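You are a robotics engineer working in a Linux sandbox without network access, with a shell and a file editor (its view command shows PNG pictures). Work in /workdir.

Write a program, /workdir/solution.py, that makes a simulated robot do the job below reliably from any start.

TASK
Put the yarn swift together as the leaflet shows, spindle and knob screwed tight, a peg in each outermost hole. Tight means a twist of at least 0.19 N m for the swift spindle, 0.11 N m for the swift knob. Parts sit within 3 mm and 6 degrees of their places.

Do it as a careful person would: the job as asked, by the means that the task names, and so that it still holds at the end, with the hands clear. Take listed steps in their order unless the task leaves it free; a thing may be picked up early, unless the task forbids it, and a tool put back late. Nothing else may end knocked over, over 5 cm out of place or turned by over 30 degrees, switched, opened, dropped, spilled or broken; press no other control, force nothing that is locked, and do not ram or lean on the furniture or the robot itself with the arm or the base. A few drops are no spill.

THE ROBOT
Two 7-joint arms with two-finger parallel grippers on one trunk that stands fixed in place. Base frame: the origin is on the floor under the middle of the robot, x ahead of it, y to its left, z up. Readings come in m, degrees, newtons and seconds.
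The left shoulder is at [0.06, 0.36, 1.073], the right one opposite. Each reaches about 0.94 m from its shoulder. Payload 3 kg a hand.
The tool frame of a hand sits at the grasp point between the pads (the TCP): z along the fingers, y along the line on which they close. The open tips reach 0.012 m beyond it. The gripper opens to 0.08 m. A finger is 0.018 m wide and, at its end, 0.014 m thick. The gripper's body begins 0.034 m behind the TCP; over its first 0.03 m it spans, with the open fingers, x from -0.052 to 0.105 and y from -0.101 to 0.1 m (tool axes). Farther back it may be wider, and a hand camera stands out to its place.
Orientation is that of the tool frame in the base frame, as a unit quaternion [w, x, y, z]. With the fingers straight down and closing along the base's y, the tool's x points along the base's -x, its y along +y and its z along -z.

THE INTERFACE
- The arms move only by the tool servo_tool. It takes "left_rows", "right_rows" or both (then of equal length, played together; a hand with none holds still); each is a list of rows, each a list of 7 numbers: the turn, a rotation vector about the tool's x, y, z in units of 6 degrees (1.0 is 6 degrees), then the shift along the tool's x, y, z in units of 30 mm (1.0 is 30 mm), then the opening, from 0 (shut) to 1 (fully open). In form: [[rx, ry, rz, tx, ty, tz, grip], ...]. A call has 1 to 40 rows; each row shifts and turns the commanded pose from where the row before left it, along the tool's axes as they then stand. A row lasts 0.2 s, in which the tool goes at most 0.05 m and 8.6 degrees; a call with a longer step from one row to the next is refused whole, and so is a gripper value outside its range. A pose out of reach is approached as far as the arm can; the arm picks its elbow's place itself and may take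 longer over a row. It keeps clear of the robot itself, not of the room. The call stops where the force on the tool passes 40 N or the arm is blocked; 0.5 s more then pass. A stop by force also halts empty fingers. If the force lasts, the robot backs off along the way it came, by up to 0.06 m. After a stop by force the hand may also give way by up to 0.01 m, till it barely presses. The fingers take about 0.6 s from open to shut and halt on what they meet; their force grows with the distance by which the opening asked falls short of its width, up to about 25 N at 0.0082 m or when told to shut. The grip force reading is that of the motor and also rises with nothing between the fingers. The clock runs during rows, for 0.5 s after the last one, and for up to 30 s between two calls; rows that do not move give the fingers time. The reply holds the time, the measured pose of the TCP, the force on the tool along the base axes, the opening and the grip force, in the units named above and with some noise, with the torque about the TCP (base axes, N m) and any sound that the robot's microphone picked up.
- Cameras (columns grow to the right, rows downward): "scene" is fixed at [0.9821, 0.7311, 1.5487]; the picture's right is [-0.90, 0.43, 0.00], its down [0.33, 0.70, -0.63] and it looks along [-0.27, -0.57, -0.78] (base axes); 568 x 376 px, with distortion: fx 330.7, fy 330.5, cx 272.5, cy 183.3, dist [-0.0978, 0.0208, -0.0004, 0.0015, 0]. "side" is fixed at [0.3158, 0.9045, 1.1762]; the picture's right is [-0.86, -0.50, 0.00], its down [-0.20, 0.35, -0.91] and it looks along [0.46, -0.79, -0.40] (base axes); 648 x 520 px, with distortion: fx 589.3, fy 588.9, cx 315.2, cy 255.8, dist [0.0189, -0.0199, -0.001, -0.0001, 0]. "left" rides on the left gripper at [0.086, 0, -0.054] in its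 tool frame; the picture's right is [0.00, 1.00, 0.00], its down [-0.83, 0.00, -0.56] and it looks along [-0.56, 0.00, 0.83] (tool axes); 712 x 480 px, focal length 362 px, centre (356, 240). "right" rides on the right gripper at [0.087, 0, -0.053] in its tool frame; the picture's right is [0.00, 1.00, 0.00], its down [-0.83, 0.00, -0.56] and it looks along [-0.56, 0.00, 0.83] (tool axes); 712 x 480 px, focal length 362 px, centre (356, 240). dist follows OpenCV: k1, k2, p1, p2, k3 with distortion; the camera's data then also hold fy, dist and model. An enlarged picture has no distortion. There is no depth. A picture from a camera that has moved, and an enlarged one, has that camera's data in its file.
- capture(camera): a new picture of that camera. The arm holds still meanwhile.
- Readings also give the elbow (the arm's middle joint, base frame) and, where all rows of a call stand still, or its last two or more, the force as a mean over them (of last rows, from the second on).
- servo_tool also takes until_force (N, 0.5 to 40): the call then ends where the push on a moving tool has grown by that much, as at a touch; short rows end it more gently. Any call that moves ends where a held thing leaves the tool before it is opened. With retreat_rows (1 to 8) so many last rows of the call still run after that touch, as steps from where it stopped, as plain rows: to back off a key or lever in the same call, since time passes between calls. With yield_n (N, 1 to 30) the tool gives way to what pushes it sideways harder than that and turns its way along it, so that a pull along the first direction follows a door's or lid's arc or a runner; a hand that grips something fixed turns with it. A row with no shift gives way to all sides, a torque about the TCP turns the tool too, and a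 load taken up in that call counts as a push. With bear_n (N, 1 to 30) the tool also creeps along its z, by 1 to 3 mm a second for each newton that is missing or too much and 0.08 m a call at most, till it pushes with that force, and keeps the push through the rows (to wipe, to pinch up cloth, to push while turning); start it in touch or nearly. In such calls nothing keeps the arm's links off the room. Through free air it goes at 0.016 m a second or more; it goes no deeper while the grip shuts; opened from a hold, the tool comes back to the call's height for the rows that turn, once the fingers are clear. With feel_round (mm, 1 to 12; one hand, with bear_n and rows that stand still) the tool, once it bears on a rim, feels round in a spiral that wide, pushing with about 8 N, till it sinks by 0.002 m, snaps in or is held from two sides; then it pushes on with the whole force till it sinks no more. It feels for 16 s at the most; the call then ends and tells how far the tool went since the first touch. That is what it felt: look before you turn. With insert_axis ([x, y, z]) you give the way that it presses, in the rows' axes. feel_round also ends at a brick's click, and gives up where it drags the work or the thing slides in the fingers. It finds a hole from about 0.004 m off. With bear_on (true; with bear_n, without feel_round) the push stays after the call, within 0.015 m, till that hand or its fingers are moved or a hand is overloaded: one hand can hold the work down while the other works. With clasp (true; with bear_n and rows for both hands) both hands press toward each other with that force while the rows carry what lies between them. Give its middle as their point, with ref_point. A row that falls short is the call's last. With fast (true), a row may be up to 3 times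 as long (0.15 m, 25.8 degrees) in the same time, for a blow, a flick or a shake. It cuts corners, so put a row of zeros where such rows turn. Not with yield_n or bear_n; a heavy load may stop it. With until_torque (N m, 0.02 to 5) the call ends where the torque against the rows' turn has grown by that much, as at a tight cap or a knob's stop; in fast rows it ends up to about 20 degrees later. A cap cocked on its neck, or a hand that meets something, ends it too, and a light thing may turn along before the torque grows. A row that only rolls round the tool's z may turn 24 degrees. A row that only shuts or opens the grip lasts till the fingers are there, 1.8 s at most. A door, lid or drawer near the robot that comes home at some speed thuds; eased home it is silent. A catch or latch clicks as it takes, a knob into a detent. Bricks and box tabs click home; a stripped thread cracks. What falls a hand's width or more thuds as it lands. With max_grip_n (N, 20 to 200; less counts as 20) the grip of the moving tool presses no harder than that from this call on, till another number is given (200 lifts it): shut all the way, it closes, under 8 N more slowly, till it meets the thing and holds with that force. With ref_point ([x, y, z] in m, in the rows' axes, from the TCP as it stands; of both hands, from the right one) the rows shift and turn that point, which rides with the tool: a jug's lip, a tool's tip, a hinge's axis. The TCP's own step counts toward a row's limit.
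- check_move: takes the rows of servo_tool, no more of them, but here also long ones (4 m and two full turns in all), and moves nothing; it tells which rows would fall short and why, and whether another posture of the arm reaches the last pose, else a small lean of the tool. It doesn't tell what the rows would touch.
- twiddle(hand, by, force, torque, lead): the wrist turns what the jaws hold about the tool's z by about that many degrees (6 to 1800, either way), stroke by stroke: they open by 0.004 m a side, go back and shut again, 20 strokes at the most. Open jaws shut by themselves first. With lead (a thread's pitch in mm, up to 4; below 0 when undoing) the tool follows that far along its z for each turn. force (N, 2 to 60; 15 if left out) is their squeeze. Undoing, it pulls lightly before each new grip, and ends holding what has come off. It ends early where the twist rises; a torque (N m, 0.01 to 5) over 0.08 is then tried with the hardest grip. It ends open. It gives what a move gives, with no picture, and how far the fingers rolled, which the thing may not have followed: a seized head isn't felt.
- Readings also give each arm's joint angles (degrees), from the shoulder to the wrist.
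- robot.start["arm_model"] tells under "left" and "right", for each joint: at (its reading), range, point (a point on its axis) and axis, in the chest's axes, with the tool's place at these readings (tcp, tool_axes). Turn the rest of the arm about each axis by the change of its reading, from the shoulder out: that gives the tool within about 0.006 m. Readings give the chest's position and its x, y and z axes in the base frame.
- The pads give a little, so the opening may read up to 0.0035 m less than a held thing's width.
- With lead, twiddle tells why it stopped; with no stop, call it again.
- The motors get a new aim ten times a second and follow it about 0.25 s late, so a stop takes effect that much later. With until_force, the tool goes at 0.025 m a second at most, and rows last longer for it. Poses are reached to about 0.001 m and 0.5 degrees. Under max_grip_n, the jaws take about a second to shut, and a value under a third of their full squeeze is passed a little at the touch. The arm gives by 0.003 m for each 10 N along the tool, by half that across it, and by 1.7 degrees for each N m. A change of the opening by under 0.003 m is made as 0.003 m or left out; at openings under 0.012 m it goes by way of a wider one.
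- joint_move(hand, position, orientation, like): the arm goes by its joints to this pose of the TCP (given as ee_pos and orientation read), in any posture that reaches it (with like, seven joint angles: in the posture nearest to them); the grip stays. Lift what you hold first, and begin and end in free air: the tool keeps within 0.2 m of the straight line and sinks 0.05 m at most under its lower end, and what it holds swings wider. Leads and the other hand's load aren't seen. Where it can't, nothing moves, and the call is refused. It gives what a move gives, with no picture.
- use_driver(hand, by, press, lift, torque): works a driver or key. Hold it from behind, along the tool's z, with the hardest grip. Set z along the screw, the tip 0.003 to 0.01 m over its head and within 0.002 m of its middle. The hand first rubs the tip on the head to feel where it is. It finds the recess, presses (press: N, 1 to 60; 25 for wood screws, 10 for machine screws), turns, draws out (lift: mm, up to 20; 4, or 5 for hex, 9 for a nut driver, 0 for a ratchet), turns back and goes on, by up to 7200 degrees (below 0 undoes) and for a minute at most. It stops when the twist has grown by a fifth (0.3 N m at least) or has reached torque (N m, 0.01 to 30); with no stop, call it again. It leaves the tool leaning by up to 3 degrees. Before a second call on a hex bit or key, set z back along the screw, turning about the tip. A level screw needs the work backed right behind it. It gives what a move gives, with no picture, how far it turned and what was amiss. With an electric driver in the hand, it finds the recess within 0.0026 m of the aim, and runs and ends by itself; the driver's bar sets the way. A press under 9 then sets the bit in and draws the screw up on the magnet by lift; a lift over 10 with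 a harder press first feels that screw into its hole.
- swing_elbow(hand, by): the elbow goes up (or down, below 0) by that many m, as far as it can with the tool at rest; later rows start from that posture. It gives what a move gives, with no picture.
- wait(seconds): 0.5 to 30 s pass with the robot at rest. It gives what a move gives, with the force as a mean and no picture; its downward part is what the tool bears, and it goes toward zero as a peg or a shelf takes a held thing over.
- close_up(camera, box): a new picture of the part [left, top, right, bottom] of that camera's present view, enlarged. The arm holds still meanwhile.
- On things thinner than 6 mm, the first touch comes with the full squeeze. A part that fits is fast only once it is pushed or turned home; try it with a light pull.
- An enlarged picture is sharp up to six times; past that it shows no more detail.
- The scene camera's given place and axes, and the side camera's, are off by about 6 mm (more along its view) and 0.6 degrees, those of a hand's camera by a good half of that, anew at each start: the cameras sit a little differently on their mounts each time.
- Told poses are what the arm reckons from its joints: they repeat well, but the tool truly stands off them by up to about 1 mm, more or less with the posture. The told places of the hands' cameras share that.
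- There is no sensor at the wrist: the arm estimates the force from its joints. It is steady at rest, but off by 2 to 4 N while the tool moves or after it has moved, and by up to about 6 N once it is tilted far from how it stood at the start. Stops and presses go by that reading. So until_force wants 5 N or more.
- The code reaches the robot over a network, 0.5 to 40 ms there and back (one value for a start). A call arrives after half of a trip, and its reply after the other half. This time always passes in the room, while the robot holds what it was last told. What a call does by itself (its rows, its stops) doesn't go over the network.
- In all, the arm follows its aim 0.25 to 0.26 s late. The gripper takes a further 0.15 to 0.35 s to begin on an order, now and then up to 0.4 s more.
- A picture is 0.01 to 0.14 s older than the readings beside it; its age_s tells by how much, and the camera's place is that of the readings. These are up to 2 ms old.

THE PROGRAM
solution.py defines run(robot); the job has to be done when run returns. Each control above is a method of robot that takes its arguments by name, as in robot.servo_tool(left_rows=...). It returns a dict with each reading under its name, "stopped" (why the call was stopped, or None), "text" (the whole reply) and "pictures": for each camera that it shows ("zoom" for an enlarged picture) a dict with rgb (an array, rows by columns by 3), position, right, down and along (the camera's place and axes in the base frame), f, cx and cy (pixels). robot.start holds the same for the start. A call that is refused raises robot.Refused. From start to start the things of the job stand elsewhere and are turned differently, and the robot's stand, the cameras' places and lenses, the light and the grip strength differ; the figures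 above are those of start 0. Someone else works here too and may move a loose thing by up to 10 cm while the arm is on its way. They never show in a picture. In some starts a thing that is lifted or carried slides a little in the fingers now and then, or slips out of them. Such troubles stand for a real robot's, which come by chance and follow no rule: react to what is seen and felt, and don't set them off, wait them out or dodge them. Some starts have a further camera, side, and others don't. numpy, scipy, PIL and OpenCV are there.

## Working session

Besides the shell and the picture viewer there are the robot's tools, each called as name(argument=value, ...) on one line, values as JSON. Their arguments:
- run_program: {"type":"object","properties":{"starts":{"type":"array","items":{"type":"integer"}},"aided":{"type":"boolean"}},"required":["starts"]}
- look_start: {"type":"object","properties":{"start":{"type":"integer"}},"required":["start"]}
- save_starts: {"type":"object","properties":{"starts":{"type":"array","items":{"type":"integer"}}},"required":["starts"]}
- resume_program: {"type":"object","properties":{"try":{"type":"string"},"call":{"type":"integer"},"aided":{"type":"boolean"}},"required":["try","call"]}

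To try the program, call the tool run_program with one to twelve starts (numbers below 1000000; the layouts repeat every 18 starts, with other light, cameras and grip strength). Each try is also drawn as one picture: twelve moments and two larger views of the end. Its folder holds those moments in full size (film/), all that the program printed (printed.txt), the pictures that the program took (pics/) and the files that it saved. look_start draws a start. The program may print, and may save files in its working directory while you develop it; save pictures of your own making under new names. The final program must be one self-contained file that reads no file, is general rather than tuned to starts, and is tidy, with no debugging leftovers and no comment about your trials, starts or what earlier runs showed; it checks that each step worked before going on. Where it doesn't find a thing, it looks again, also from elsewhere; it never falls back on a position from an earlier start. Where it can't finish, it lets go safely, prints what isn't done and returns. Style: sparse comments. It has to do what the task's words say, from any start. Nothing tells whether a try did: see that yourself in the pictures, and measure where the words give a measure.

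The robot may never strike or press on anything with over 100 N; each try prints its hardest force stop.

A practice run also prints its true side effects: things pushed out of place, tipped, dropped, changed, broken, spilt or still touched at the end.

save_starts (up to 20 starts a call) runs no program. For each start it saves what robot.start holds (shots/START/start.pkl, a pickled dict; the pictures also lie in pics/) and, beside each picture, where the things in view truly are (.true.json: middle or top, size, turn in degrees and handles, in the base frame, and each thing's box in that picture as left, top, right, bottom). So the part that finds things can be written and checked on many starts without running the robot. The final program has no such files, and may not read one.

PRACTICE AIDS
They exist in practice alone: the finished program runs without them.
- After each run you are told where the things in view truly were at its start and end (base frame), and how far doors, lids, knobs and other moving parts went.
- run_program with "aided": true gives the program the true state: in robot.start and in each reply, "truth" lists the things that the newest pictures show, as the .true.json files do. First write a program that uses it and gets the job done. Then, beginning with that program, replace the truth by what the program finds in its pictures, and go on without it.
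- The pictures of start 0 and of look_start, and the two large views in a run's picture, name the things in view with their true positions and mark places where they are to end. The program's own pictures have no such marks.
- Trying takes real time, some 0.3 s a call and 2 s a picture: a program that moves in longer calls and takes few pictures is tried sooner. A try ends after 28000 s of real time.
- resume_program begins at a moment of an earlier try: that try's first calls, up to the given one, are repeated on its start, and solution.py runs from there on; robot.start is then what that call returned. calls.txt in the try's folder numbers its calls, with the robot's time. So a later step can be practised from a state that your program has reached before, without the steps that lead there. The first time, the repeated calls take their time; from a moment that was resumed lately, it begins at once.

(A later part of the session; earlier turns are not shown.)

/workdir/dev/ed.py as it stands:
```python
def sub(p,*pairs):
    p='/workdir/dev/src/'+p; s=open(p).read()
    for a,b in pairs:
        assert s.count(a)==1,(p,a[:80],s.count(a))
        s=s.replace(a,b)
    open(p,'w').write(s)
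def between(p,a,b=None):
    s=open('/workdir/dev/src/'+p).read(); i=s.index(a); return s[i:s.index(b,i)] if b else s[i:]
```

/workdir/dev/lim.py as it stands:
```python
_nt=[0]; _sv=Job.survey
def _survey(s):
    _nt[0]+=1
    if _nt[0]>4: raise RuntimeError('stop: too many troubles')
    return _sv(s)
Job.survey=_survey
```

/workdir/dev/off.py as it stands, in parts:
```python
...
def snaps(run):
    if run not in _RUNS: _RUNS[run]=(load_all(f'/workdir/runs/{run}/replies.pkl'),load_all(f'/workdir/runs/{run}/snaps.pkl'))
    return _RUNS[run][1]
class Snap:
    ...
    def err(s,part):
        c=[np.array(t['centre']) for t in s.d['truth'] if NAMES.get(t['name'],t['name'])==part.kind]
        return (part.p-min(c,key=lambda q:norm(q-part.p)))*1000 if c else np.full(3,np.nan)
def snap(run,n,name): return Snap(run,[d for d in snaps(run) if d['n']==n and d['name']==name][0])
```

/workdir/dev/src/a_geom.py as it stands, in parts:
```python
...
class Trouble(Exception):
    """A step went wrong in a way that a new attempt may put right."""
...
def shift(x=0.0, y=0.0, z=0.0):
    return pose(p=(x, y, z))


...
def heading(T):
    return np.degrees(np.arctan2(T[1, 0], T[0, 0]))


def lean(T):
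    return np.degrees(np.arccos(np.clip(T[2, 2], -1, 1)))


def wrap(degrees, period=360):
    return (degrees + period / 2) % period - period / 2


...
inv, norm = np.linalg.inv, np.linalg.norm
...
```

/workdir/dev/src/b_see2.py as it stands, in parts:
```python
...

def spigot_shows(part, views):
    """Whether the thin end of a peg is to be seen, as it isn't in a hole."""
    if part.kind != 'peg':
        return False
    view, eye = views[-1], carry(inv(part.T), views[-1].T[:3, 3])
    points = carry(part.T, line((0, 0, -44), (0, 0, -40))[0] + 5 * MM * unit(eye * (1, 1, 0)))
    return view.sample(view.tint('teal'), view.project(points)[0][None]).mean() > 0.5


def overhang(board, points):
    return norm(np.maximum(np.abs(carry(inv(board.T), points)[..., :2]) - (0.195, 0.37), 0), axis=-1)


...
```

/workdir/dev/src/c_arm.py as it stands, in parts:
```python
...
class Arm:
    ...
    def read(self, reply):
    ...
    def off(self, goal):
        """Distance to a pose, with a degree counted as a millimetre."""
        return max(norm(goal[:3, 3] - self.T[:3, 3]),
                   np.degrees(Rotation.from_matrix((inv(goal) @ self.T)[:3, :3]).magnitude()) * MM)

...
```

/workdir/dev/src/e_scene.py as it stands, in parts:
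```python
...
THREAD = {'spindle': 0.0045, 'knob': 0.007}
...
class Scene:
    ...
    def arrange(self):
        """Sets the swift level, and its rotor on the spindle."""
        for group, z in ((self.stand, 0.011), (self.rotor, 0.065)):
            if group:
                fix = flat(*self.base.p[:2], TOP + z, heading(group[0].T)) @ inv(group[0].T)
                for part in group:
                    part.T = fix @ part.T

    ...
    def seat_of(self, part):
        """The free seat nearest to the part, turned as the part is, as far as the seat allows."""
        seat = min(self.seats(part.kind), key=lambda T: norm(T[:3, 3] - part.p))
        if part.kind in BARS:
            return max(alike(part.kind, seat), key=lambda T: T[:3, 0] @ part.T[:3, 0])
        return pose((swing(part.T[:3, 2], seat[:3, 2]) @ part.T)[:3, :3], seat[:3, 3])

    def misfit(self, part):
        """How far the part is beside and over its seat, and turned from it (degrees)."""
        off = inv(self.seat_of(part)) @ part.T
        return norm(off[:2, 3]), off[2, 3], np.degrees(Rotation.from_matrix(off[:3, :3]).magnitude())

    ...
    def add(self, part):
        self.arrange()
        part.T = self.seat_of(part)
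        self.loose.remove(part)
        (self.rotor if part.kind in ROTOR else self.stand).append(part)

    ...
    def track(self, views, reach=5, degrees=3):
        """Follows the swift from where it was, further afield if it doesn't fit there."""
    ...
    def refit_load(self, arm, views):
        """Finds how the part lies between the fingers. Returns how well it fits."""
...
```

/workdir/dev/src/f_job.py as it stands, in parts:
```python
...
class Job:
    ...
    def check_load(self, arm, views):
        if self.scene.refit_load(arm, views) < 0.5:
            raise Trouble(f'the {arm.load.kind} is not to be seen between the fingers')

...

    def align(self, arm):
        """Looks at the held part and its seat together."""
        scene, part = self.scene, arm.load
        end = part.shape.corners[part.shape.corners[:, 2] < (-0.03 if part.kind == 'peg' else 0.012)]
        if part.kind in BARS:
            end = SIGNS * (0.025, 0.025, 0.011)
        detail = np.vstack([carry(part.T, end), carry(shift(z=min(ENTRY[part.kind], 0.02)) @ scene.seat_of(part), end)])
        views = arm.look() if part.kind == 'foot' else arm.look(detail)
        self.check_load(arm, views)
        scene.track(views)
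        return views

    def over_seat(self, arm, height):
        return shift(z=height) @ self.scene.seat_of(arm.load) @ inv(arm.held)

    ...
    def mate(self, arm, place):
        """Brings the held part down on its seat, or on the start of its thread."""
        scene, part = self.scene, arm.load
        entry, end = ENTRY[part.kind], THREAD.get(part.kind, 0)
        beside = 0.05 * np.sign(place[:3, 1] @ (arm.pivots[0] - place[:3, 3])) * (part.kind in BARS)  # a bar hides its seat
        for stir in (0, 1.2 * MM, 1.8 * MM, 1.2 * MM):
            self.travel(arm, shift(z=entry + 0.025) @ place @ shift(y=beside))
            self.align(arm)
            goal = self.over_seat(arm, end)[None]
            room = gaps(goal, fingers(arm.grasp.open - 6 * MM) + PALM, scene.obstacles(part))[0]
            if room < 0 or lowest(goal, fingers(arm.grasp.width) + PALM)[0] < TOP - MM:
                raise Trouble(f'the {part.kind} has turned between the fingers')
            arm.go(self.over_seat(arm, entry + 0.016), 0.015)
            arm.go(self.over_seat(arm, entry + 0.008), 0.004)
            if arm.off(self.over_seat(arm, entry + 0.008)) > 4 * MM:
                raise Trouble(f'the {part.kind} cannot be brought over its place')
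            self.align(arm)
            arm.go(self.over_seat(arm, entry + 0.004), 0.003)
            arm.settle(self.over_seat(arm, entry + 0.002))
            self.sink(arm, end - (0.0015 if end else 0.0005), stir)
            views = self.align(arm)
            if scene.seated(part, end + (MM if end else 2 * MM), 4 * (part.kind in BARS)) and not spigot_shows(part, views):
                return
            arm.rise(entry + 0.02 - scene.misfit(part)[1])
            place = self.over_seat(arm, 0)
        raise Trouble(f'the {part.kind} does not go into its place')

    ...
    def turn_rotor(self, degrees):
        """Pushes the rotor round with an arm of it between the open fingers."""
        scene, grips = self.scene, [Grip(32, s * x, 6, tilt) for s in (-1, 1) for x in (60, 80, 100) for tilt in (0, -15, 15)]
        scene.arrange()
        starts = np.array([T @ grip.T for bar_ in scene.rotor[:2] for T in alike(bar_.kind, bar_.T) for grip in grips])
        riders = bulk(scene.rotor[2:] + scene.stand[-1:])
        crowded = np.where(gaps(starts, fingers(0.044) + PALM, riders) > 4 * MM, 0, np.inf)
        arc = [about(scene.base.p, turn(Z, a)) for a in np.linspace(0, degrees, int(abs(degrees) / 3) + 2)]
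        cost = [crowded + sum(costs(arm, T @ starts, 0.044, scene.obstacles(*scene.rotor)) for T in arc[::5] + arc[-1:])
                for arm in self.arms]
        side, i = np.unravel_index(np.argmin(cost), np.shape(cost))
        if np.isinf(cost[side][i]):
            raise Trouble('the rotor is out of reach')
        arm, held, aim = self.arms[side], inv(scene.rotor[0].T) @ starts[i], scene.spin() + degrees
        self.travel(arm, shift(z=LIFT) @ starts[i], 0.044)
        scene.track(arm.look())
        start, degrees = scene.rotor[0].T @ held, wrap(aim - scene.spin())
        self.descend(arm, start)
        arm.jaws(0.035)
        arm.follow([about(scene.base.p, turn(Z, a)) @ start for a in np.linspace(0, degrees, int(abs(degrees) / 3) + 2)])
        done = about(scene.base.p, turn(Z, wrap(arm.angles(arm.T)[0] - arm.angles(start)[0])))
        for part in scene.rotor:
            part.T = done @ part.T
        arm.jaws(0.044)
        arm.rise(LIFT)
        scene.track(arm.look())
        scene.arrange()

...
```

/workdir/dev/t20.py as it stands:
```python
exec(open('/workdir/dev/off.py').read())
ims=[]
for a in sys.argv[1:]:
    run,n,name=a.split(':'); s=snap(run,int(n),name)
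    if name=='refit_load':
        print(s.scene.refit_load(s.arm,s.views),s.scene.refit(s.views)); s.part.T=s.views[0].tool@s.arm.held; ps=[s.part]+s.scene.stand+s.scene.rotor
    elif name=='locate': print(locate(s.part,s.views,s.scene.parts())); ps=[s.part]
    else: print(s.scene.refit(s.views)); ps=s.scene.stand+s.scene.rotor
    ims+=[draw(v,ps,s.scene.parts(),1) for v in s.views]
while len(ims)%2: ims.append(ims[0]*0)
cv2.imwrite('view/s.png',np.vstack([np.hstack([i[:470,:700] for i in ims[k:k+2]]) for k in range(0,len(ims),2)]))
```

```bash
cd /workdir; cat > dev/t27.py <<'EOF'
exec(open('/workdir/dev/off.py').read())
import time
for run in sys.argv[1:]:
    seen=set(); o=[]
    for d in snaps(run):
        if d['name']!='refit' or len(d['views'])>2 or d['n'] in seen: continue
        seen.add(d['n']); s=Snap(run,d); t0=time.time(); sc=[]
        f=s.scene.refit
        s.scene.refit=lambda *a:(sc.append(f(*a)),sc[-1])[1]
        try: s.scene.track(s.views,5,10 if len(s.scene.stand)>2 and s.scene.loose[0].kind in THREAD else 3); ok=''
        except Trouble: ok='!'
        e=s.err(s.scene.base); ty=[t['yaw'] for t in d['truth'] if t['name']=='swift base']
        o.append(f"{d['n']}{ok}:{s.scene.loose[0].kind[:3]} {'/'.join('%.2f'%x for x in sc)} e{e[0]:.1f},{e[1]:.1f},{e[2]:.1f} h{wrap(heading(s.scene.base.T)-ty[0],180) if ty else 99:.0f} {time.time()-t0:.0f}s")
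    print(run,' | '.join(o))
EOF
(python3 dev/t27.py 025_start7 025_start0 > /tmp/a.txt & python3 dev/t27.py 025_start16 025_start11 > /tmp/b.txt; wait); cat /tmp/a.txt /tmp/b.txt
```

```text
025_start7 30:foo 0.98 e0.4,-0.4,-0.2 h-0 1s | 34:foo 0.99 e0.0,-0.8,-0.1 h0 0s | 39:foo 0.99 e-1.5,-0.5,0.3 h0 0s | 44:foo 0.91 e-0.2,-0.6,0.1 h0 1s | 72:spi 0.88 e-0.0,-1.0,0.4 h0 1s | 77:spi 0.89 e-0.2,-0.5,0.3 h0 1s | 83:spi 0.91 e-0.1,-0.0,0.3 h0 1s | 91:spi 0.94 e0.0,0.0,0.4 h0 1s | 101:spi 0.93 e0.2,-0.5,0.3 h0 1s | 113:spi 0.93 e-0.1,-0.8,0.4 h0 0s | 122:spi 0.95 e0.0,0.3,0.2 h0 1s | 132:spi 0.91 e-0.3,-0.7,0.3 h0 1s | 142:spi 0.94 e-0.4,0.1,0.3 h0 1s | 153:spi 0.91 e-0.4,0.2,0.3 h1 1s | 162:spi 0.93 e-0.5,0.3,0.3 h0 1s | 167:spi 0.83 e-0.9,0.1,0.1 h0 0s | 178:spi 0.79 e-0.7,-0.2,0.1 h-0 1s | 182:spi 0.78 e-0.7,-0.6,-0.0 h-0 0s | 193:spi 0.37/0.83 e-0.2,0.6,0.2 h-0 1s | 205:rin 0.90 e-0.4,0.3,0.5 h-0 1s | 210:rin 0.92 e-0.1,0.3,-0.1 h-0 1s | 216:rin 0.89 e-0.3,-0.3,0.3 h-0 1s | 221:rin 0.86 e-0.6,-0.2,0.3 h-0 1s | 250:low 0.91 e0.3,0.1,0.1 h-0 0s | 255:low 0.93 e0.5,-0.0,0.1 h-0 0s | 261:low 0.87 e-0.5,0.0,-0.2 h-0 1s | 266:low 0.87 e-0.1,0.1,-0.1 h-0 1s | 278:upp 0.84 e-0.1,-0.4,0.4 h-0 1s | 283:upp 0.88 e0.3,0.4,0.4 h-0 1s | 289:upp 0.84 e0.3,0.2,-0.2 h-0 1s | 294:upp 0.82 e0.3,-0.0,0.4 h-0 2s | 306:kno 0.82 e-0.3,-0.2,-0.1 h-0 3s | 311:kno 0.82 e-0.2,-0.3,-0.1 h-0 2s | 317:kno 0.81 e0.3,-0.2,-0.2 h-0 2s | 325:kno 0.83 e0.4,-0.4,-0.2 h0 2s | 350:kno 0.82 e0.0,0.2,-0.4 h0 1s | 362:kno 0.82 e0.5,-0.3,-0.2 h0 1s | 374:kno 0.84 e-0.3,0.4,-0.1 h0 2s | 384:kno 0.84 e0.3,0.3,-0.2 h0 2s | 395:kno 0.81 e-0.7,0.2,-0.1 h0 3s | 406:kno 0.85 e0.8,0.3,-0.0 h0 4s | 416:kno 0.83 e-0.9,-0.3,-0.2 h0 4s | 426:kno 0.85 e0.8,-0.1,-0.3 h0 4s | 436:kno 0.82 e-0.5,-0.2,-0.3 h-0 3s | 445:kno 0.27/0.26/0.76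 e0.2,0.3,-0.4 h0 9s | 469:kno 0.84 e0.0,-0.0,-0.1 h1 3s | 481:kno 0.13/0.13/0.16/0.84 e-0.5,0.2,-0.3 h0 14s | 506:kno 0.84 e-0.2,-0.0,-0.2 h0 3s | 520:kno 0.78 e-0.0,-0.2,-0.3 h-0 4s | 530:kno 0.83 e0.1,-0.3,-0.0 h-0 3s | 545:peg 0.89 e0.5,-0.2,0.6 h-0 1s | 550:peg 0.91 e0.5,-0.2,-0.0 h-0 2s | 556:peg 0.92 e1.3,-0.2,-0.3 h-0 1s | 561:peg 0.91 e0.6,-0.3,0.2 h-0 2s
025_start0 31:foo 0.98 e0.2,0.0,-0.3 h0 1s
025_start16 46:foo 0.98 e-0.6,-0.3,-0.0 h0 0s | 50:foo 0.98 e-0.3,0.0,0.0 h0 0s | 55:foo 0.84 e0.1,0.6,0.2 h0 0s | 58:foo 0.98 e-0.2,0.7,-0.1 h0 0s | 62:foo 0.98 e-0.3,0.6,0.3 h0 0s | 67:foo 0.97 e0.2,-0.1,-0.1 h1 0s | 72:foo 0.90 e-0.6,0.6,0.3 h0 1s | 85:spi 0.90 e0.1,2.1,-0.7 h0 1s | 90:spi 0.90 e0.1,2.1,-0.8 h0 1s | 96:spi 0.92 e-0.3,1.2,-0.6 h0 1s | 104:spi 0.91 e-0.8,2.0,-0.9 h1 1s | 114:spi 0.92 e-0.1,2.0,-1.2 h0 0s | 124:spi 0.93 e-0.5,1.3,-0.9 h0 1s | 135:spi 0.92 e-0.5,1.4,-0.8 h0 0s | 145:spi 0.93 e-0.7,1.9,-0.6 h1 1s | 157:spi 0.93 e-0.7,2.3,-1.0 h1 1s | 167:spi 0.93 e-0.5,1.1,-0.7 h-0 0s | 179:spi 0.93 e-1.1,1.7,-0.8 h0 1s | 184:spi 0.82 e-1.5,1.0,-1.0 h-0 0s | 195:spi 0.77 e-1.1,1.0,-0.6 h0 1s | 199:spi 0.78 e-1.4,1.2,-0.9 h0 1s | 210:spi 0.58/0.83 e-1.4,0.7,-1.2 h0 2s | 222:rin 0.87 e-0.7,1.3,-0.9 h0 1s | 227:rin 0.89 e-0.9,1.1,-0.8 h0 1s | 233:rin 0.91 e-0.2,0.9,-0.6 h0 1s | 238:rin 0.88 e-0.0,1.0,-0.7 h0 1s | 250:low 0.89 e0.2,1.2,-0.7 h0 1s | 255:low 0.91 e-0.4,1.1,-1.1 h0 1s | 261:low 0.84 e-0.0,1.1,-1.1 h0 1s | 266:low 0.76 e-0.3,1.0,-0.7 h0 1s | 278:upp 0.72 e-1.1,1.9,-0.3 h0 1s | 283:upp 0.78 e-1.2,0.1,-0.3 h0 1s | 291:upp 0.78 e-1.2,0.4,-0.4 h0 2s | 295:upp 0.74 e-1.3,1.8,-0.4 h0 2s | 300:upp 0.78 e-1.9,-4.1,-0.3 h0 2s | 383:upp 0.81 e-2.1,-0.6,0.0 h0 1s | 388:upp 0.83 e-2.4,-0.7,0.5 h0 2s | 396:upp 0.16/0.66/0.12/0.08 e-2.8,-4.1,3.0 h0 9s | 434!:upp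 0.22/0.27/0.23/0.26 e-0.6,0.6,0.0 h0 7s
025_start11 30:foo 0.99 e0.4,0.9,0.1 h0 0s | 34:foo 0.99 e0.1,0.9,0.1 h0 1s | 39:foo 0.97 e0.5,0.9,0.3 h0 1s | 44:foo 0.91 e0.0,1.1,0.3 h0 1s | 85:spi 0.90 e-0.1,1.8,0.8 h0 2s | 90:spi 0.92 e0.2,1.9,0.8 h0 1s | 96:spi 0.94 e-0.5,1.5,0.8 h0 1s | 104:spi 0.94 e-0.3,1.7,0.7 h0 1s | 116:spi 0.91 e0.0,2.1,0.6 h0 1s | 128:spi 0.93 e-1.0,2.3,0.8 h1 1s | 138:spi 0.94 e-0.3,1.9,0.7 h0 1s | 148:spi 0.95 e-0.4,1.9,0.9 h1 1s | 158:spi 0.95 e-0.3,2.1,0.9 h-0 1s | 170:spi 0.94 e0.3,1.2,0.7 h0 1s | 180:spi 0.20/0.26/0.96 e-0.5,1.5,0.7 h0 4s | 204:spi 0.94 e-0.6,1.6,0.6 h0 1s | 216:spi 0.28/0.32/0.96 e-0.3,1.9,0.3 h-0 4s | 240:spi 0.92 e-0.8,2.2,0.6 h-0 1s | 253:spi 0.94 e-0.1,2.1,0.3 h0 1s | 258:spi 0.86 e-1.4,1.9,-0.2 h0 1s | 269:spi 0.78 e-0.9,1.2,-0.3 h1 1s | 273:spi 0.89 e-1.1,1.7,-0.4 h1 1s | 284:spi 0.79 e-0.9,1.2,-0.1 h0 1s | 296:rin 0.93 e-0.5,1.5,0.5 h0 1s | 301:rin 0.95 e-0.5,1.7,0.5 h0 1s | 307:rin 0.95 e0.4,1.7,0.0 h0 1s | 312:rin 0.93 e0.4,1.7,0.4 h0 1s | 324:low 0.96 e0.1,1.9,0.3 h0 1s | 329:low 0.96 e0.1,1.9,0.4 h0 0s | 337:low 0.94 e-0.8,1.8,0.1 h-0 1s | 342:low 0.93 e-0.9,1.6,0.3 h-0 1s | 354:upp 0.88 e-1.3,0.3,0.6 h-0 2s | 359:upp 0.91 e-1.8,-0.4,1.6 h-0 1s | 365:upp 0.84 e-0.8,0.2,0.2 h0 1s | 370:upp 0.81 e-1.3,0.2,0.5 h0 1s | 382:kno 0.80 e-0.7,1.5,0.1 h-0 2s | 387:kno 0.80 e-0.4,1.6,0.1 h-0 1s | 393:kno 0.83 e0.5,1.3,0.3 h-0 1s | 401:kno 0.80 e0.2,1.7,0.5 h0 1s | 425:kno 0.81 e0.2,1.5,0.2 h0 1s | 439:kno 0.81 e-0.3,1.6,0.5 h0 1s | 451:kno 0.81 e-0.3,2.2,0.4 h1 1s | 461:kno 0.81 e0.0,1.6,0.4 h0 1s | 471:kno 0.79 e0.5,2.0,0.3 h0 1s | 481:kno 0.81 e-0.0,1.5,0.4 h0 1s | 491:kno 0.79 e0.1,2.4,0.4 h0 1s | 503:kno 0.79 e0.5,1.8,0.4 h0 1s | 513:kno 0.81 e-0.2,1.7,0.6 h-0 1s
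```

```bash
cd /workdir; cat > /tmp/e3.py <<'EOF'
exec(open('dev/ed.py').read())
sub('f_job.py', ('''    def align(self, arm):
        """Looks at the held part and its seat together."""''', '''    def align(self, arm, seat_shows=True):
        """Looks at the held part and its seat together."""'''),
('''        self.check_load(arm, views)
        scene.track(views)
        return views''', '''        self.check_load(arm, views)
        if seat_shows:
            scene.track(views)
        return views'''),
('''                raise Trouble(f'the {part.kind} cannot be brought over its place')
            self.align(arm)
''', '''                raise Trouble(f'the {part.kind} cannot be brought over its place')
            self.align(arm, not beside)
'''))
EOF
python3 /tmp/e3.py; cat > /tmp/t.py <<'EOF'
exec(open('/workdir/dev/off.py').read())
for n in (545,550,556):
    s=snap('025_start7',n,'refit_load'); s.arm.held=inv(s.arm.grasp.T)
    r=s.scene.refit_load(s.arm,s.views); s.scene.track(s.views); h=s.arm.held@s.arm.grasp.T
    print(n,r,s.err(s.part),h[:3,3]*1000,Rotation.from_matrix(h[:3,:3]).as_rotvec(degrees=True),s.scene.misfit(s.part),lean(s.scene.rotor[0].T),spigot_shows(s.part,s.views))
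EOF
python3 /tmp/t.py; python3 dev/t20.py 025_start7:550:refit_load 025_start7:556:refit_load
```

```text
545 0.9656186 [ 0.473 -0.071 -0.054] [ 0.278 -0.022 -0.045] [-0.086  0.142  0.025] (np.float64(0.001142131157672628), np.float64(0.03757098943627257), np.float64(0.7415491128311285)) 0.3914581778195262 False
550 0.93874186 [ 0.687 -0.279 -0.254] [ 0.308 -0.051 -0.039] [-0.1    0.111  0.025] (np.float64(0.0027553687559755727), np.float64(0.01879276715625433), np.float64(7.087108045362282)) 0.3530163659671607 False
556 0.9739504 [-0.011  0.679  0.577] [ 0.773 -0.077  0.025] [-0.111 -0.516  0.023] (np.float64(0.0012520466714111313), np.float64(0.011853986293027252), np.float64(3.7271185307791153)) 4.473955524705678 False
0.914319 0.90604764
0.8139709 0.92142904
```

View /workdir/view/s.png

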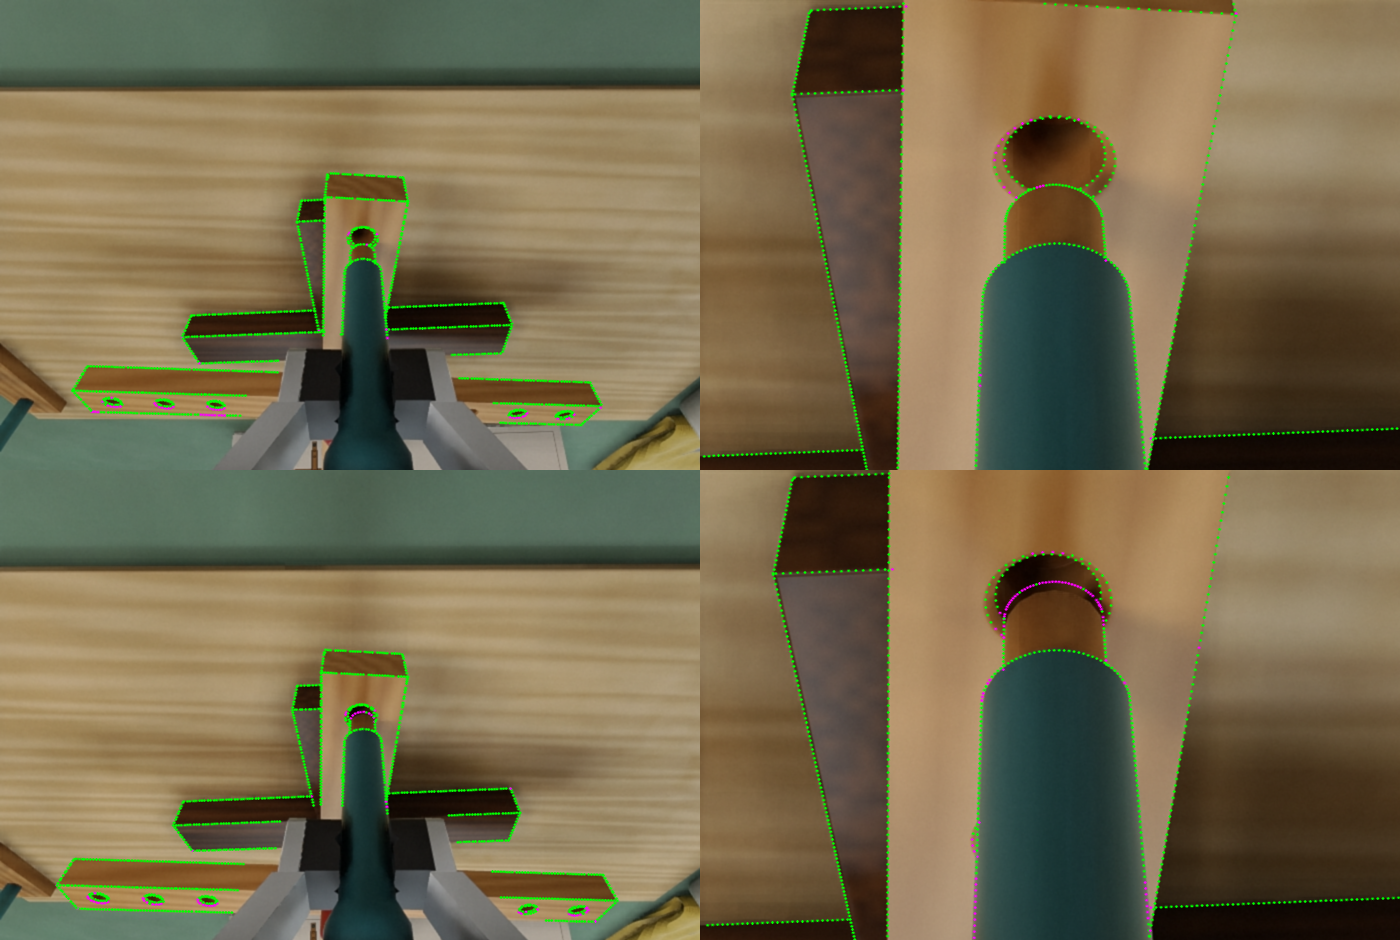

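```bash
cd /workdir; cat > /tmp/e4.py <<'EOF'
exec(open('dev/ed.py').read())
sub('b_see2.py', (between('b_see2.py','def spigot_shows','def overhang('), ''))
sub('f_job.py', ('''            scene.track(views)
        return views''', '''            scene.track(views)'''),
("            views = self.align(arm)\n", "            self.align(arm)\n"),
(" and not spigot_shows(part, views):", ":"),
("            place = self.over_seat(arm, 0)\n", "            scene.arrange()\n            place = self.over_seat(arm, 0)\n"),
("return shift(z=height) @ self.scene.seat_of(arm.load) @ inv(arm.held)", "return self.scene.seat_of(arm.load) @ shift(z=height) @ inv(arm.held)"))
EOF
python3 /tmp/e4.py; sed -i 's/_nt\[0\]>4/_nt[0]>5/' dev/lim.py; sh dev/build.sh dev/lim.py
```

```text
(no output)
```

run_program(starts=[0,7,16,2,12,11], aided=true)

```text
start 0: the program ran to its end; ended at 1228 s after 865 calls; force stops 0; side effects: none; picture: runs/027_start0/film.png
truly, at the start (base frame, m): cross foot middle [0.755, -0.077, 0.74], turned 0.0 degrees; spacer ring middle [0.578, 0.221, 0.739], turned 174.0 degrees; lower arm middle [0.755, 0.418, 0.738], turned 0.0 degrees; upper arm middle [0.755, 0.493, 0.738], turned 0.0 degrees; yarn peg middle [0.695, -0.162, 0.774], turned -90.0 degrees; yarn peg middle [0.755, -0.162, 0.774], turned -90.0 degrees; yarn peg middle [0.815, -0.162, 0.774], turned -90.0 degrees; yarn peg middle [0.875, -0.162, 0.774], turned -90.0 degrees; swift spindle middle [0.591, -0.085, 0.74], turned -132.0 degrees; swift knob middle [0.813, 0.012, 0.74], turned -22.0 degrees; swift base middle [0.755, 0.168, 0.74], turned -90.0 degrees; swift board middle [0.755, 0.168, 0.73], turned -90.0 degrees
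truly, at the end (base frame, m): cross foot middle [0.772, 0.169, 0.74], turned -13.0 degrees; spacer ring middle [0.772, 0.169, 0.775], turned -25.0 degrees; lower arm middle [0.771, 0.168, 0.794], turned -105.0 degrees; upper arm middle [0.771, 0.168, 0.794], turned 164.0 degrees; yarn peg middle [0.812, 0.324, 0.835], turned 91.0 degrees; yarn peg middle [0.925, 0.125, 0.836], turned 98.0 degrees; yarn peg middle [0.73, 0.013, 0.835], turned 57.0 degrees; yarn peg middle [0.617, 0.212, 0.834], turned -36.0 degrees; swift spindle middle [0.772, 0.169, 0.773], turned 16.0 degrees; swift knob middle [0.772, 0.169, 0.815], turned 66.0 degrees
Trying again: the upper arm slipped out of the fingers.
Trying again: the peg is not down in its place.
calls 865 pics 194 sim 1227.9 real 3413 cpu 118

start 7: the program ran to its end; ended at 675 s after 454 calls; force stops 0; side effects: none; picture: runs/027_start7/film.png
truly, at the start (base frame, m): cross foot middle [0.713, -0.068, 0.74], turned 172.0 degrees; spacer ring middle [0.555, 0.253, 0.738], turned -99.0 degrees; lower arm middle [0.755, 0.418, 0.738], turned 0.0 degrees; upper arm middle [0.755, 0.493, 0.738], turned 0.0 degrees; yarn peg middle [0.695, -0.162, 0.774], turned -90.0 degrees; yarn peg middle [0.755, -0.162, 0.774], turned -90.0 degrees; yarn peg middle [0.815, -0.162, 0.774], turned -90.0 degrees; yarn peg middle [0.875, -0.162, 0.774], turned -90.0 degrees; swift spindle middle [0.595, -0.137, 0.74], turned -121.0 degrees; swift knob middle [0.692, 0.016, 0.74], turned 59.0 degrees; swift base middle [0.755, 0.168, 0.74], turned -90.0 degrees
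truly, at the end (base frame, m): cross foot middle [0.752, 0.168, 0.74], turned 176.0 degrees; spacer ring middle [0.752, 0.167, 0.775], turned -57.0 degrees; lower arm middle [0.752, 0.168, 0.794], turned 86.0 degrees; upper arm middle [0.752, 0.168, 0.794], turned -4.0 degrees; yarn peg middle [0.695, -0.162, 0.774], turned -90.0 degrees; yarn peg middle [0.755, -0.162, 0.774], turned -90.0 degrees; yarn peg middle [0.815, -0.162, 0.774], turned -90.0 degrees; yarn peg middle [0.875, -0.162, 0.774], turned -90.0 degrees; swift spindle middle [0.752, 0.168, 0.773], turned 45.0 degrees; swift knob middle [0.692, 0.016, 0.74], turned 59.0 degrees; swift board middle [0.755, 0.168, 0.73], turned -90.0 degrees; swift base middle [0.752, 0.168, 0.74], turned -94.0 degrees; swift leaflet middle [1.085, 0.24, 0.853], turned -85.0 degrees
Trying again: the foot is not down in its place.
Trying again: the knob is not where it was.
Trying again: the knob is not where it was.
Trying again: the knob is not where it was.
Trying again: the knob is not where it was.
Traceback (most recent call last):
  File "solution.py", line 1712, in run
    try: _run(_R)
         ~~~~^^^^
  File "solution.py", line 1593, in run
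    job.survey()
    ~~~~~~~~~~^^
  File "solution.py", line 1719, in _survey
    if _nt[0]>5: raise RuntimeError('stop: too many troubles')
                 ^^^^^^^^^^^^^^^^^^^^^^^^^^^^^^^^^^^^^^^^^^^^^
RuntimeError: stop: too many troubles

calls 454 pics 107 sim 675.0 real 2143 cpu 64

start 16: the program ran to its end; ended at 1185 s after 870 calls; force stops 0; side effects: none; picture: runs/027_start16/film.png
truly, at the start (base frame, m): cross foot middle [0.704, -0.086, 0.74], turned -8.0 degrees; spacer ring middle [0.685, 0.124, 0.739], turned 82.0 degrees; lower arm middle [0.755, 0.418, 0.738], turned 0.0 degrees; upper arm middle [0.855, 0.481, 0.738], turned 5.0 degrees; yarn peg middle [0.695, -0.162, 0.774], turned -90.0 degrees; yarn peg middle [0.755, -0.162, 0.774], turned -90.0 degrees; yarn peg middle [0.815, -0.162, 0.774], turned -90.0 degrees; yarn peg middle [0.875, -0.162, 0.774], turned -90.0 degrees; swift spindle middle [0.635, -0.162, 0.767], turned -90.0 degrees; swift knob middle [0.635, -0.002, 0.74], turned -90.0 degrees; swift base middle [0.755, 0.168, 0.74], turned -90.0 degrees; swift board middle [0.755, 0.168, 0.73], turned -90.0 degrees
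truly, at the end (base frame, m): cross foot middle [0.739, 0.18, 0.74], turned -13.0 degrees; spacer ring middle [0.739, 0.18, 0.775], turned -121.0 degrees; lower arm middle [0.739, 0.18, 0.794], turned -105.0 degrees; upper arm middle [0.739, 0.18, 0.794], turned 165.0 degrees; yarn peg middle [0.783, 0.33, 0.835], turned 91.0 degrees; yarn peg middle [0.895, 0.14, 0.835], turned 147.0 degrees; yarn peg middle [0.698, 0.025, 0.835], turned 56.0 degrees; yarn peg middle [0.584, 0.22, 0.835], turned -35.0 degrees; swift spindle middle [0.739, 0.18, 0.773], turned 112.0 degrees; swift knob middle [0.739, 0.18, 0.815], turned -62.0 degrees
Trying again: the knob does not go down its thread.
calls 870 pics 195 sim 1185.0 real 3569 cpu 123

start 2: the program ran to its end; ended at 1250 s after 926 calls; force stops 0; side effects: none; picture: runs/027_start2/film.png
truly, at the start (base frame, m): cross foot middle [0.755, -0.077, 0.74], turned 0.0 degrees; spacer ring middle [0.652, 0.151, 0.739], turned -95.0 degrees; lower arm middle [0.755, 0.418, 0.738], turned 0.0 degrees; upper arm middle [0.755, 0.493, 0.738], turned 0.0 degrees; yarn peg middle [0.695, -0.162, 0.774], turned -90.0 degrees; yarn peg middle [0.755, -0.162, 0.774], turned -90.0 degrees; yarn peg middle [0.815, -0.162, 0.774], turned -90.0 degrees; yarn peg middle [0.875, -0.162, 0.774], turned -90.0 degrees; swift spindle middle [0.711, -0.019, 0.74], turned -177.0 degrees; swift knob middle [0.591, -0.07, 0.74], turned -34.0 degrees; swift base middle [0.755, 0.168, 0.74], turned -90.0 degrees; swift board middle [0.755, 0.168, 0.73], turned -90.0 degrees
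truly, at the end (base frame, m): cross foot middle [0.747, 0.171, 0.74], turned -9.0 degrees; spacer ring middle [0.748, 0.17, 0.775], turned 66.0 degrees; lower arm middle [0.747, 0.17, 0.794], turned -102.0 degrees; upper arm middle [0.747, 0.17, 0.794], turned 170.0 degrees; yarn peg middle [0.779, 0.327, 0.835], turned 96.0 degrees; yarn peg middle [0.902, 0.146, 0.836], turned 133.0 degrees; yarn peg middle [0.715, 0.013, 0.835], turned 63.0 degrees; yarn peg middle [0.589, 0.198, 0.834], turned -31.0 degrees; swift spindle middle [0.747, 0.17, 0.773], turned 18.0 degrees; swift knob middle [0.747, 0.17, 0.815], turned 60.0 degrees; swift base middle [0.747, 0.17, 0.74], turned -100.0 degrees; swift board middle [0.755, 0.168, 0.73], turned -90.0 degrees; swift leaflet middle [1.083, 0.187, 0.853], turned -93.0 degrees
Trying again: the spindle does not go down its thread.
Trying again: the knob does not go down its thread.
Trying again: the peg is not down in its place.
Trying again: the peg is not down in its place.
Traceback (most recent call last):
  File "solution.py", line 1712, in run
    try: _run(_R)
         ~~~~^^^^
  File "solution.py", line 1598, in run
    job.finish()
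    ~~~~~~~~~~^^
  File "solution.py", line 1659, in g
    try: r = f(*a, **k)
             ~^^^^^^^^^
  File "solution.py", line 1565, in finish
    views = self.survey()
  File "solution.py", line 1719, in _survey
    if _nt[0]>5: raise RuntimeError('stop: too many troubles')
                 ^^^^^^^^^^^^^^^^^^^^^^^^^^^^^^^^^^^^^^^^^^^^^
RuntimeError: stop: too many troubles

calls 926 pics 207 sim 1250.4 real 3448 cpu 130

start 12: the program ran to its end; ended at 1294 s after 957 calls; force stops 0; side effects: none; picture: runs/027_start12/film.png
truly, at the start (base frame, m): cross foot middle [0.828, -0.003, 0.74], turned 88.0 degrees; spacer ring middle [0.626, 0.22, 0.739], turned -93.0 degrees; lower arm middle [0.755, 0.418, 0.738], turned 0.0 degrees; upper arm middle [0.755, 0.493, 0.738], turned 0.0 degrees; yarn peg middle [0.695, -0.162, 0.774], turned -90.0 degrees; yarn peg middle [0.755, -0.162, 0.774], turned -90.0 degrees; yarn peg middle [0.815, -0.162, 0.774], turned -90.0 degrees; yarn peg middle [0.875, -0.162, 0.774], turned -90.0 degrees; swift spindle middle [0.591, -0.143, 0.74], turned 31.0 degrees; swift knob middle [0.587, -0.069, 0.74], turned -89.0 degrees; swift base middle [0.755, 0.168, 0.74], turned -90.0 degrees; swift board middle [0.755, 0.168, 0.73], turned -90.0 degrees
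truly, at the end (base frame, m): cross foot middle [0.768, 0.171, 0.74], turned 155.0 degrees; spacer ring middle [0.768, 0.17, 0.775], turned 59.0 degrees; lower arm middle [0.768, 0.17, 0.794], turned -115.0 degrees; upper arm middle [0.768, 0.17, 0.794], turned 153.0 degrees; yarn peg middle [0.837, 0.314, 0.835], turned 80.0 degrees; yarn peg middle [0.911, 0.097, 0.835], turned 147.0 degrees; yarn peg middle [0.699, 0.025, 0.835], turned 43.0 degrees; yarn peg middle [0.625, 0.242, 0.835], turned -47.0 degrees; swift spindle middle [0.768, 0.17, 0.773], turned 0.0 degrees; swift knob middle [0.768, 0.17, 0.815], turned -60.0 degrees
Trying again: the foot is not down in its place.
Trying again: the spindle does not go down its thread.
Trying again: the knob has not stayed on the swift.
calls 957 pics 212 sim 1293.6 real 3780 cpu 139

start 11: the program ran to its end; ended at 1192 s after 833 calls; force stops 0; side effects: none; picture: runs/027_start11/film.png
truly, at the start (base frame, m): cross foot middle [0.755, -0.077, 0.74], turned 0.0 degrees; spacer ring middle [0.585, 0.162, 0.739], turned 104.0 degrees; lower arm middle [0.755, 0.418, 0.738], turned 0.0 degrees; upper arm middle [0.755, 0.493, 0.738], turned 0.0 degrees; yarn peg middle [0.695, -0.162, 0.774], turned -90.0 degrees; yarn peg middle [0.755, -0.162, 0.774], turned -90.0 degrees; yarn peg middle [0.815, -0.162, 0.774], turned -90.0 degrees; yarn peg middle [0.875, -0.162, 0.774], turned -90.0 degrees; swift spindle middle [0.602, -0.139, 0.74], turned -134.0 degrees; swift knob middle [0.667, 0.002, 0.74], turned 136.0 degrees; swift base middle [0.755, 0.168, 0.74], turned -90.0 degrees; swift board middle [0.755, 0.168, 0.73], turned -90.0 degrees
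truly, at the end (base frame, m): cross foot middle [0.77, 0.192, 0.74], turned -34.0 degrees; spacer ring middle [0.771, 0.192, 0.775], turned -36.0 degrees; lower arm middle [0.771, 0.192, 0.794], turned -48.0 degrees; upper arm middle [0.771, 0.192, 0.794], turned -137.0 degrees; yarn peg middle [0.663, 0.311, 0.835], turned 150.0 degrees; yarn peg middle [0.887, 0.303, 0.834], turned -125.0 degrees; yarn peg middle [0.878, 0.073, 0.835], turned -27.0 degrees; yarn peg middle [0.745, -0.078, 0.737], turned -98.0 degrees; swift spindle middle [0.77, 0.192, 0.773], turned -7.0 degrees; swift knob middle [0.77, 0.192, 0.815], turned -11.0 degrees
Trying again: the knob does not go down its thread.
Trying again: the peg slipped out of the fingers.
Trying again: there is no way to take the peg.
Trying again: there is no way to take the peg.
Trying again: there is no way to take the peg.
Traceback (most recent call last):
  File "solution.py", line 1712, in run
    try: _run(_R)
         ~~~~^^^^
  File "solution.py", line 1593, in run
    job.survey()
    ~~~~~~~~~~^^
  File "solution.py", line 1719, in _survey
    if _nt[0]>5: raise RuntimeError('stop: too many troubles')
                 ^^^^^^^^^^^^^^^^^^^^^^^^^^^^^^^^^^^^^^^^^^^^^
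RuntimeError: stop: too many troubles

calls 833 pics 189 sim 1191.9 real 3618 cpu 128
```

View /workdir/runs/027_start16/film.png

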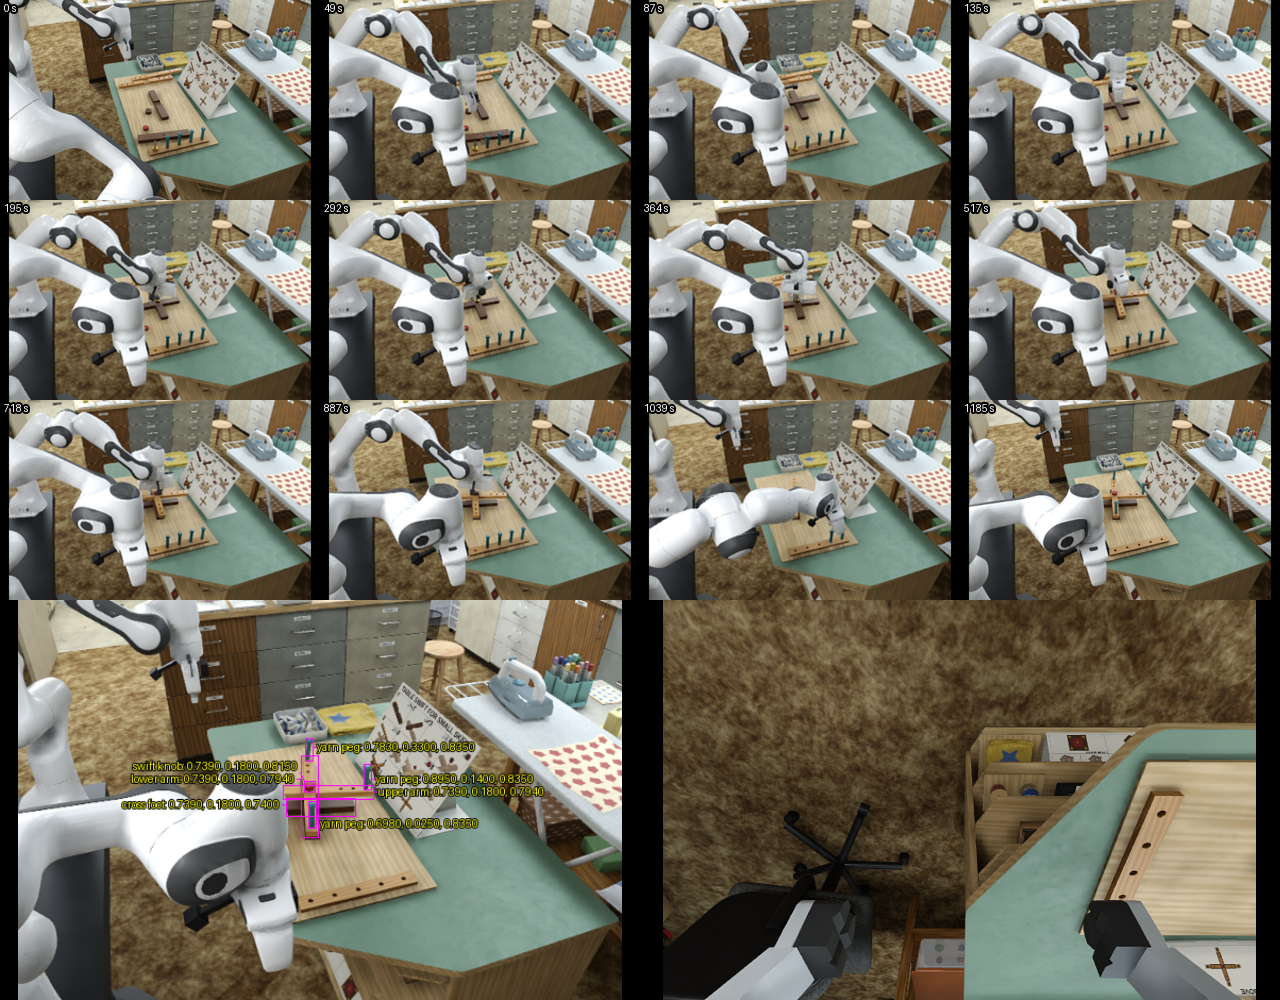

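```bash
cd /workdir; cp -r dev/src dev/src_027; for r in 16 2; do echo "### $r"; grep -E '^(== gauge|== twist_on|>> screw|>> tighten|!! screw)' runs/027_start$r/trace.txt | grep -E 'spindle|knob' | sed -E 's/ +/ /g; s/== twist_on.*\] ([0-9]+) [0-9.]+ [0-9.]+ -> ([-0-9.]+).*/ T\1:\2/; s/== gauge [a-z]+ [a-z]+\[[^]]*\] h([-0-9.]+) l[0-9.]+ err\[[^]]*\] [0-9]* ?-> \(([^ ]+) ([^ ]+) .*/ G h\1 z\3/; s/(>> [a-z]+ \[[0-9]+).*/\n\1/' | tr -d '\n' | sed 's/>>/\n>>/g'; echo; done
```

```text
### 16

>> screw [82 T255:254.8 G h-90.7 z0.004142 T255:157 G h112.6 z0.00347 T15:14.81 G h97.9 z0.003468 T255:255 G h-157.1 z0.002647 T255:254.8 G h-51.5 z0.002092 T255:129.6 G h178.8 z0.001492 T15:15.03 G h164.0 z0.001611 T255:255.3 G h-91.0 z0.0009183 T255:254.9 G h14.5 z0.0001414 T255:143 G h-128.4 z-0.0002475 T15:15.07 G h-143.3 z-0.0001764 T255:54.5 G h162.0 z-6.154e-05 T15:14.54 G h158.1 z-0.0002244
>> tighten [224 G h158.1 z0.0002314 T45:44.26 G h169.3 z-0.0001863 G h169.3 z7.886e-05 T45:44.46 G h165.6 z0.0001528
>> screw [364 T255:255 G h-83.8 z0.005127 T255:192.3 G h83.7 z0.004428 T15:14.74 G h68.9 z0.004488 T255:17.27 G h51.6 z0.004509 T15:14.82 G h36.9 z0.004243 T255:9.262 G h27.8 z0.004328 T15:14.77 G h13.2 z0.004449 T255:254.9 G h118.3 z0.003793 T255:214.8 G h-96.6 z0.003472 T15:14.95 G h-111.6 z0.003311 T255:255 G h-6.6 z0.002587 T255:255.2 G h98.1 z0.001385 T255:255.3 G h-157.4 z0.001141 T255:31.08 G h171.5 z0.000916 T15:14.91 G h156.6 z0.0009705 T255:254.9 G h-98.4 z0.0001685 T255:55.46 G h-154.2 z5.05e-05 T15:14.94 G h-169.1 z0.000295 T255:4.29 G h-173.5 z0.0001889 T15:14.54 G h171.9 z-5.659e-05 T255:1.629 G h177.0 z-4.449e-05 T15:14.41 G h163.4 z-6.448e-05!! screw: the knob does not go down its thread G h163.5 z1.629e-05
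>> screw [626 T255:0.8256 G h168.7 z-7.235e-05 T15:14.13 G h133.3 z0.0001218 T255:0.2524 G h138.9 z-6.923e-05 T15:14.22 G h103.1 z0.0002515 T255:2.039 G h106.3 z-6.256e-05 T15:14.34 G h102.7 z0.0006147
### 2

>> screw [105 T255:255.1 G h-86.1 z0.003775 T15:14.98 G h-113.4 z0.003747!! screw: the spindle does not go down its thread G h-113.3 z0.004183
>> screw [150 T255:255.1 G h-7.4 z0.003303 T255:254.7 G h98.3 z0.002491 T255:255.3 G h-156.6 z0.001708 T255:255.4 G h-51.8 z0.001096 T255:121.1 G h-172.7 z0.0007052 T15:15.21 G h172.0 z0.0004876 T255:255.4 G h-82.2 z-0.000173 T255:92.22 G h-174.4 z-0.0005776 T15:14.93 G h170.7 z1.227e-05 T255:61.78 G h123.2 z-7.967e-05 T15:15.18 G h93.5 z-0.0001801
>> tighten [269 G h93.2 z0.0004889 T45:44.9 G h102.9 z9.484e-05 G h103.0 z0.0001816 T45:44.47 G h97.0 z7.86e-05
>> screw [412 T255:255 G h-86.3 z0.005448 T255:223.5 G h50.5 z0.004728 T15:14.91 G h35.6 z0.004781 T255:255.2 G h140.4 z0.004001 T255:186.1 G h-45.5 z0.003484 T15:14.73 G h-60.4 z0.003583 T255:52.48 G h-113.1 z0.003371 T15:14.89 G h-127.9 z0.003236 T255:255.2 G h-23.2 z0.002639 T255:198.8 G h137.9 z0.00197 T15:14.73 G h123.3 z0.002084 T255:254.9 G h-131.5 z0.001315 T255:24.3 G h-155.7 z0.001368 T15:14.85 G h-170.6 z0.001176 T255:16.4 G h173.1 z0.00129 T15:15.06 G h158.1 z0.001106 T255:21.37 G h136.8 z0.0009436 T15:14.85 G h121.9 z0.00109 T255:18.83 G h103.1 z0.0008906 T15:15.01 G h88.0 z0.001034 T255:255 G h-166.8 z0.0001649 T255:11 G h-177.7 z0.0002291!! screw: the knob does not go down its thread G h-177.7 z0.0002105
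>> screw [670 T255:5.032 G h177.1 z0.0002423 T15:14.16 G h136.8 z0.0001106 T255:0.4118 G h137.1 z7.333e-05 T15:14.35 G h104.7 z-0.0007408
```

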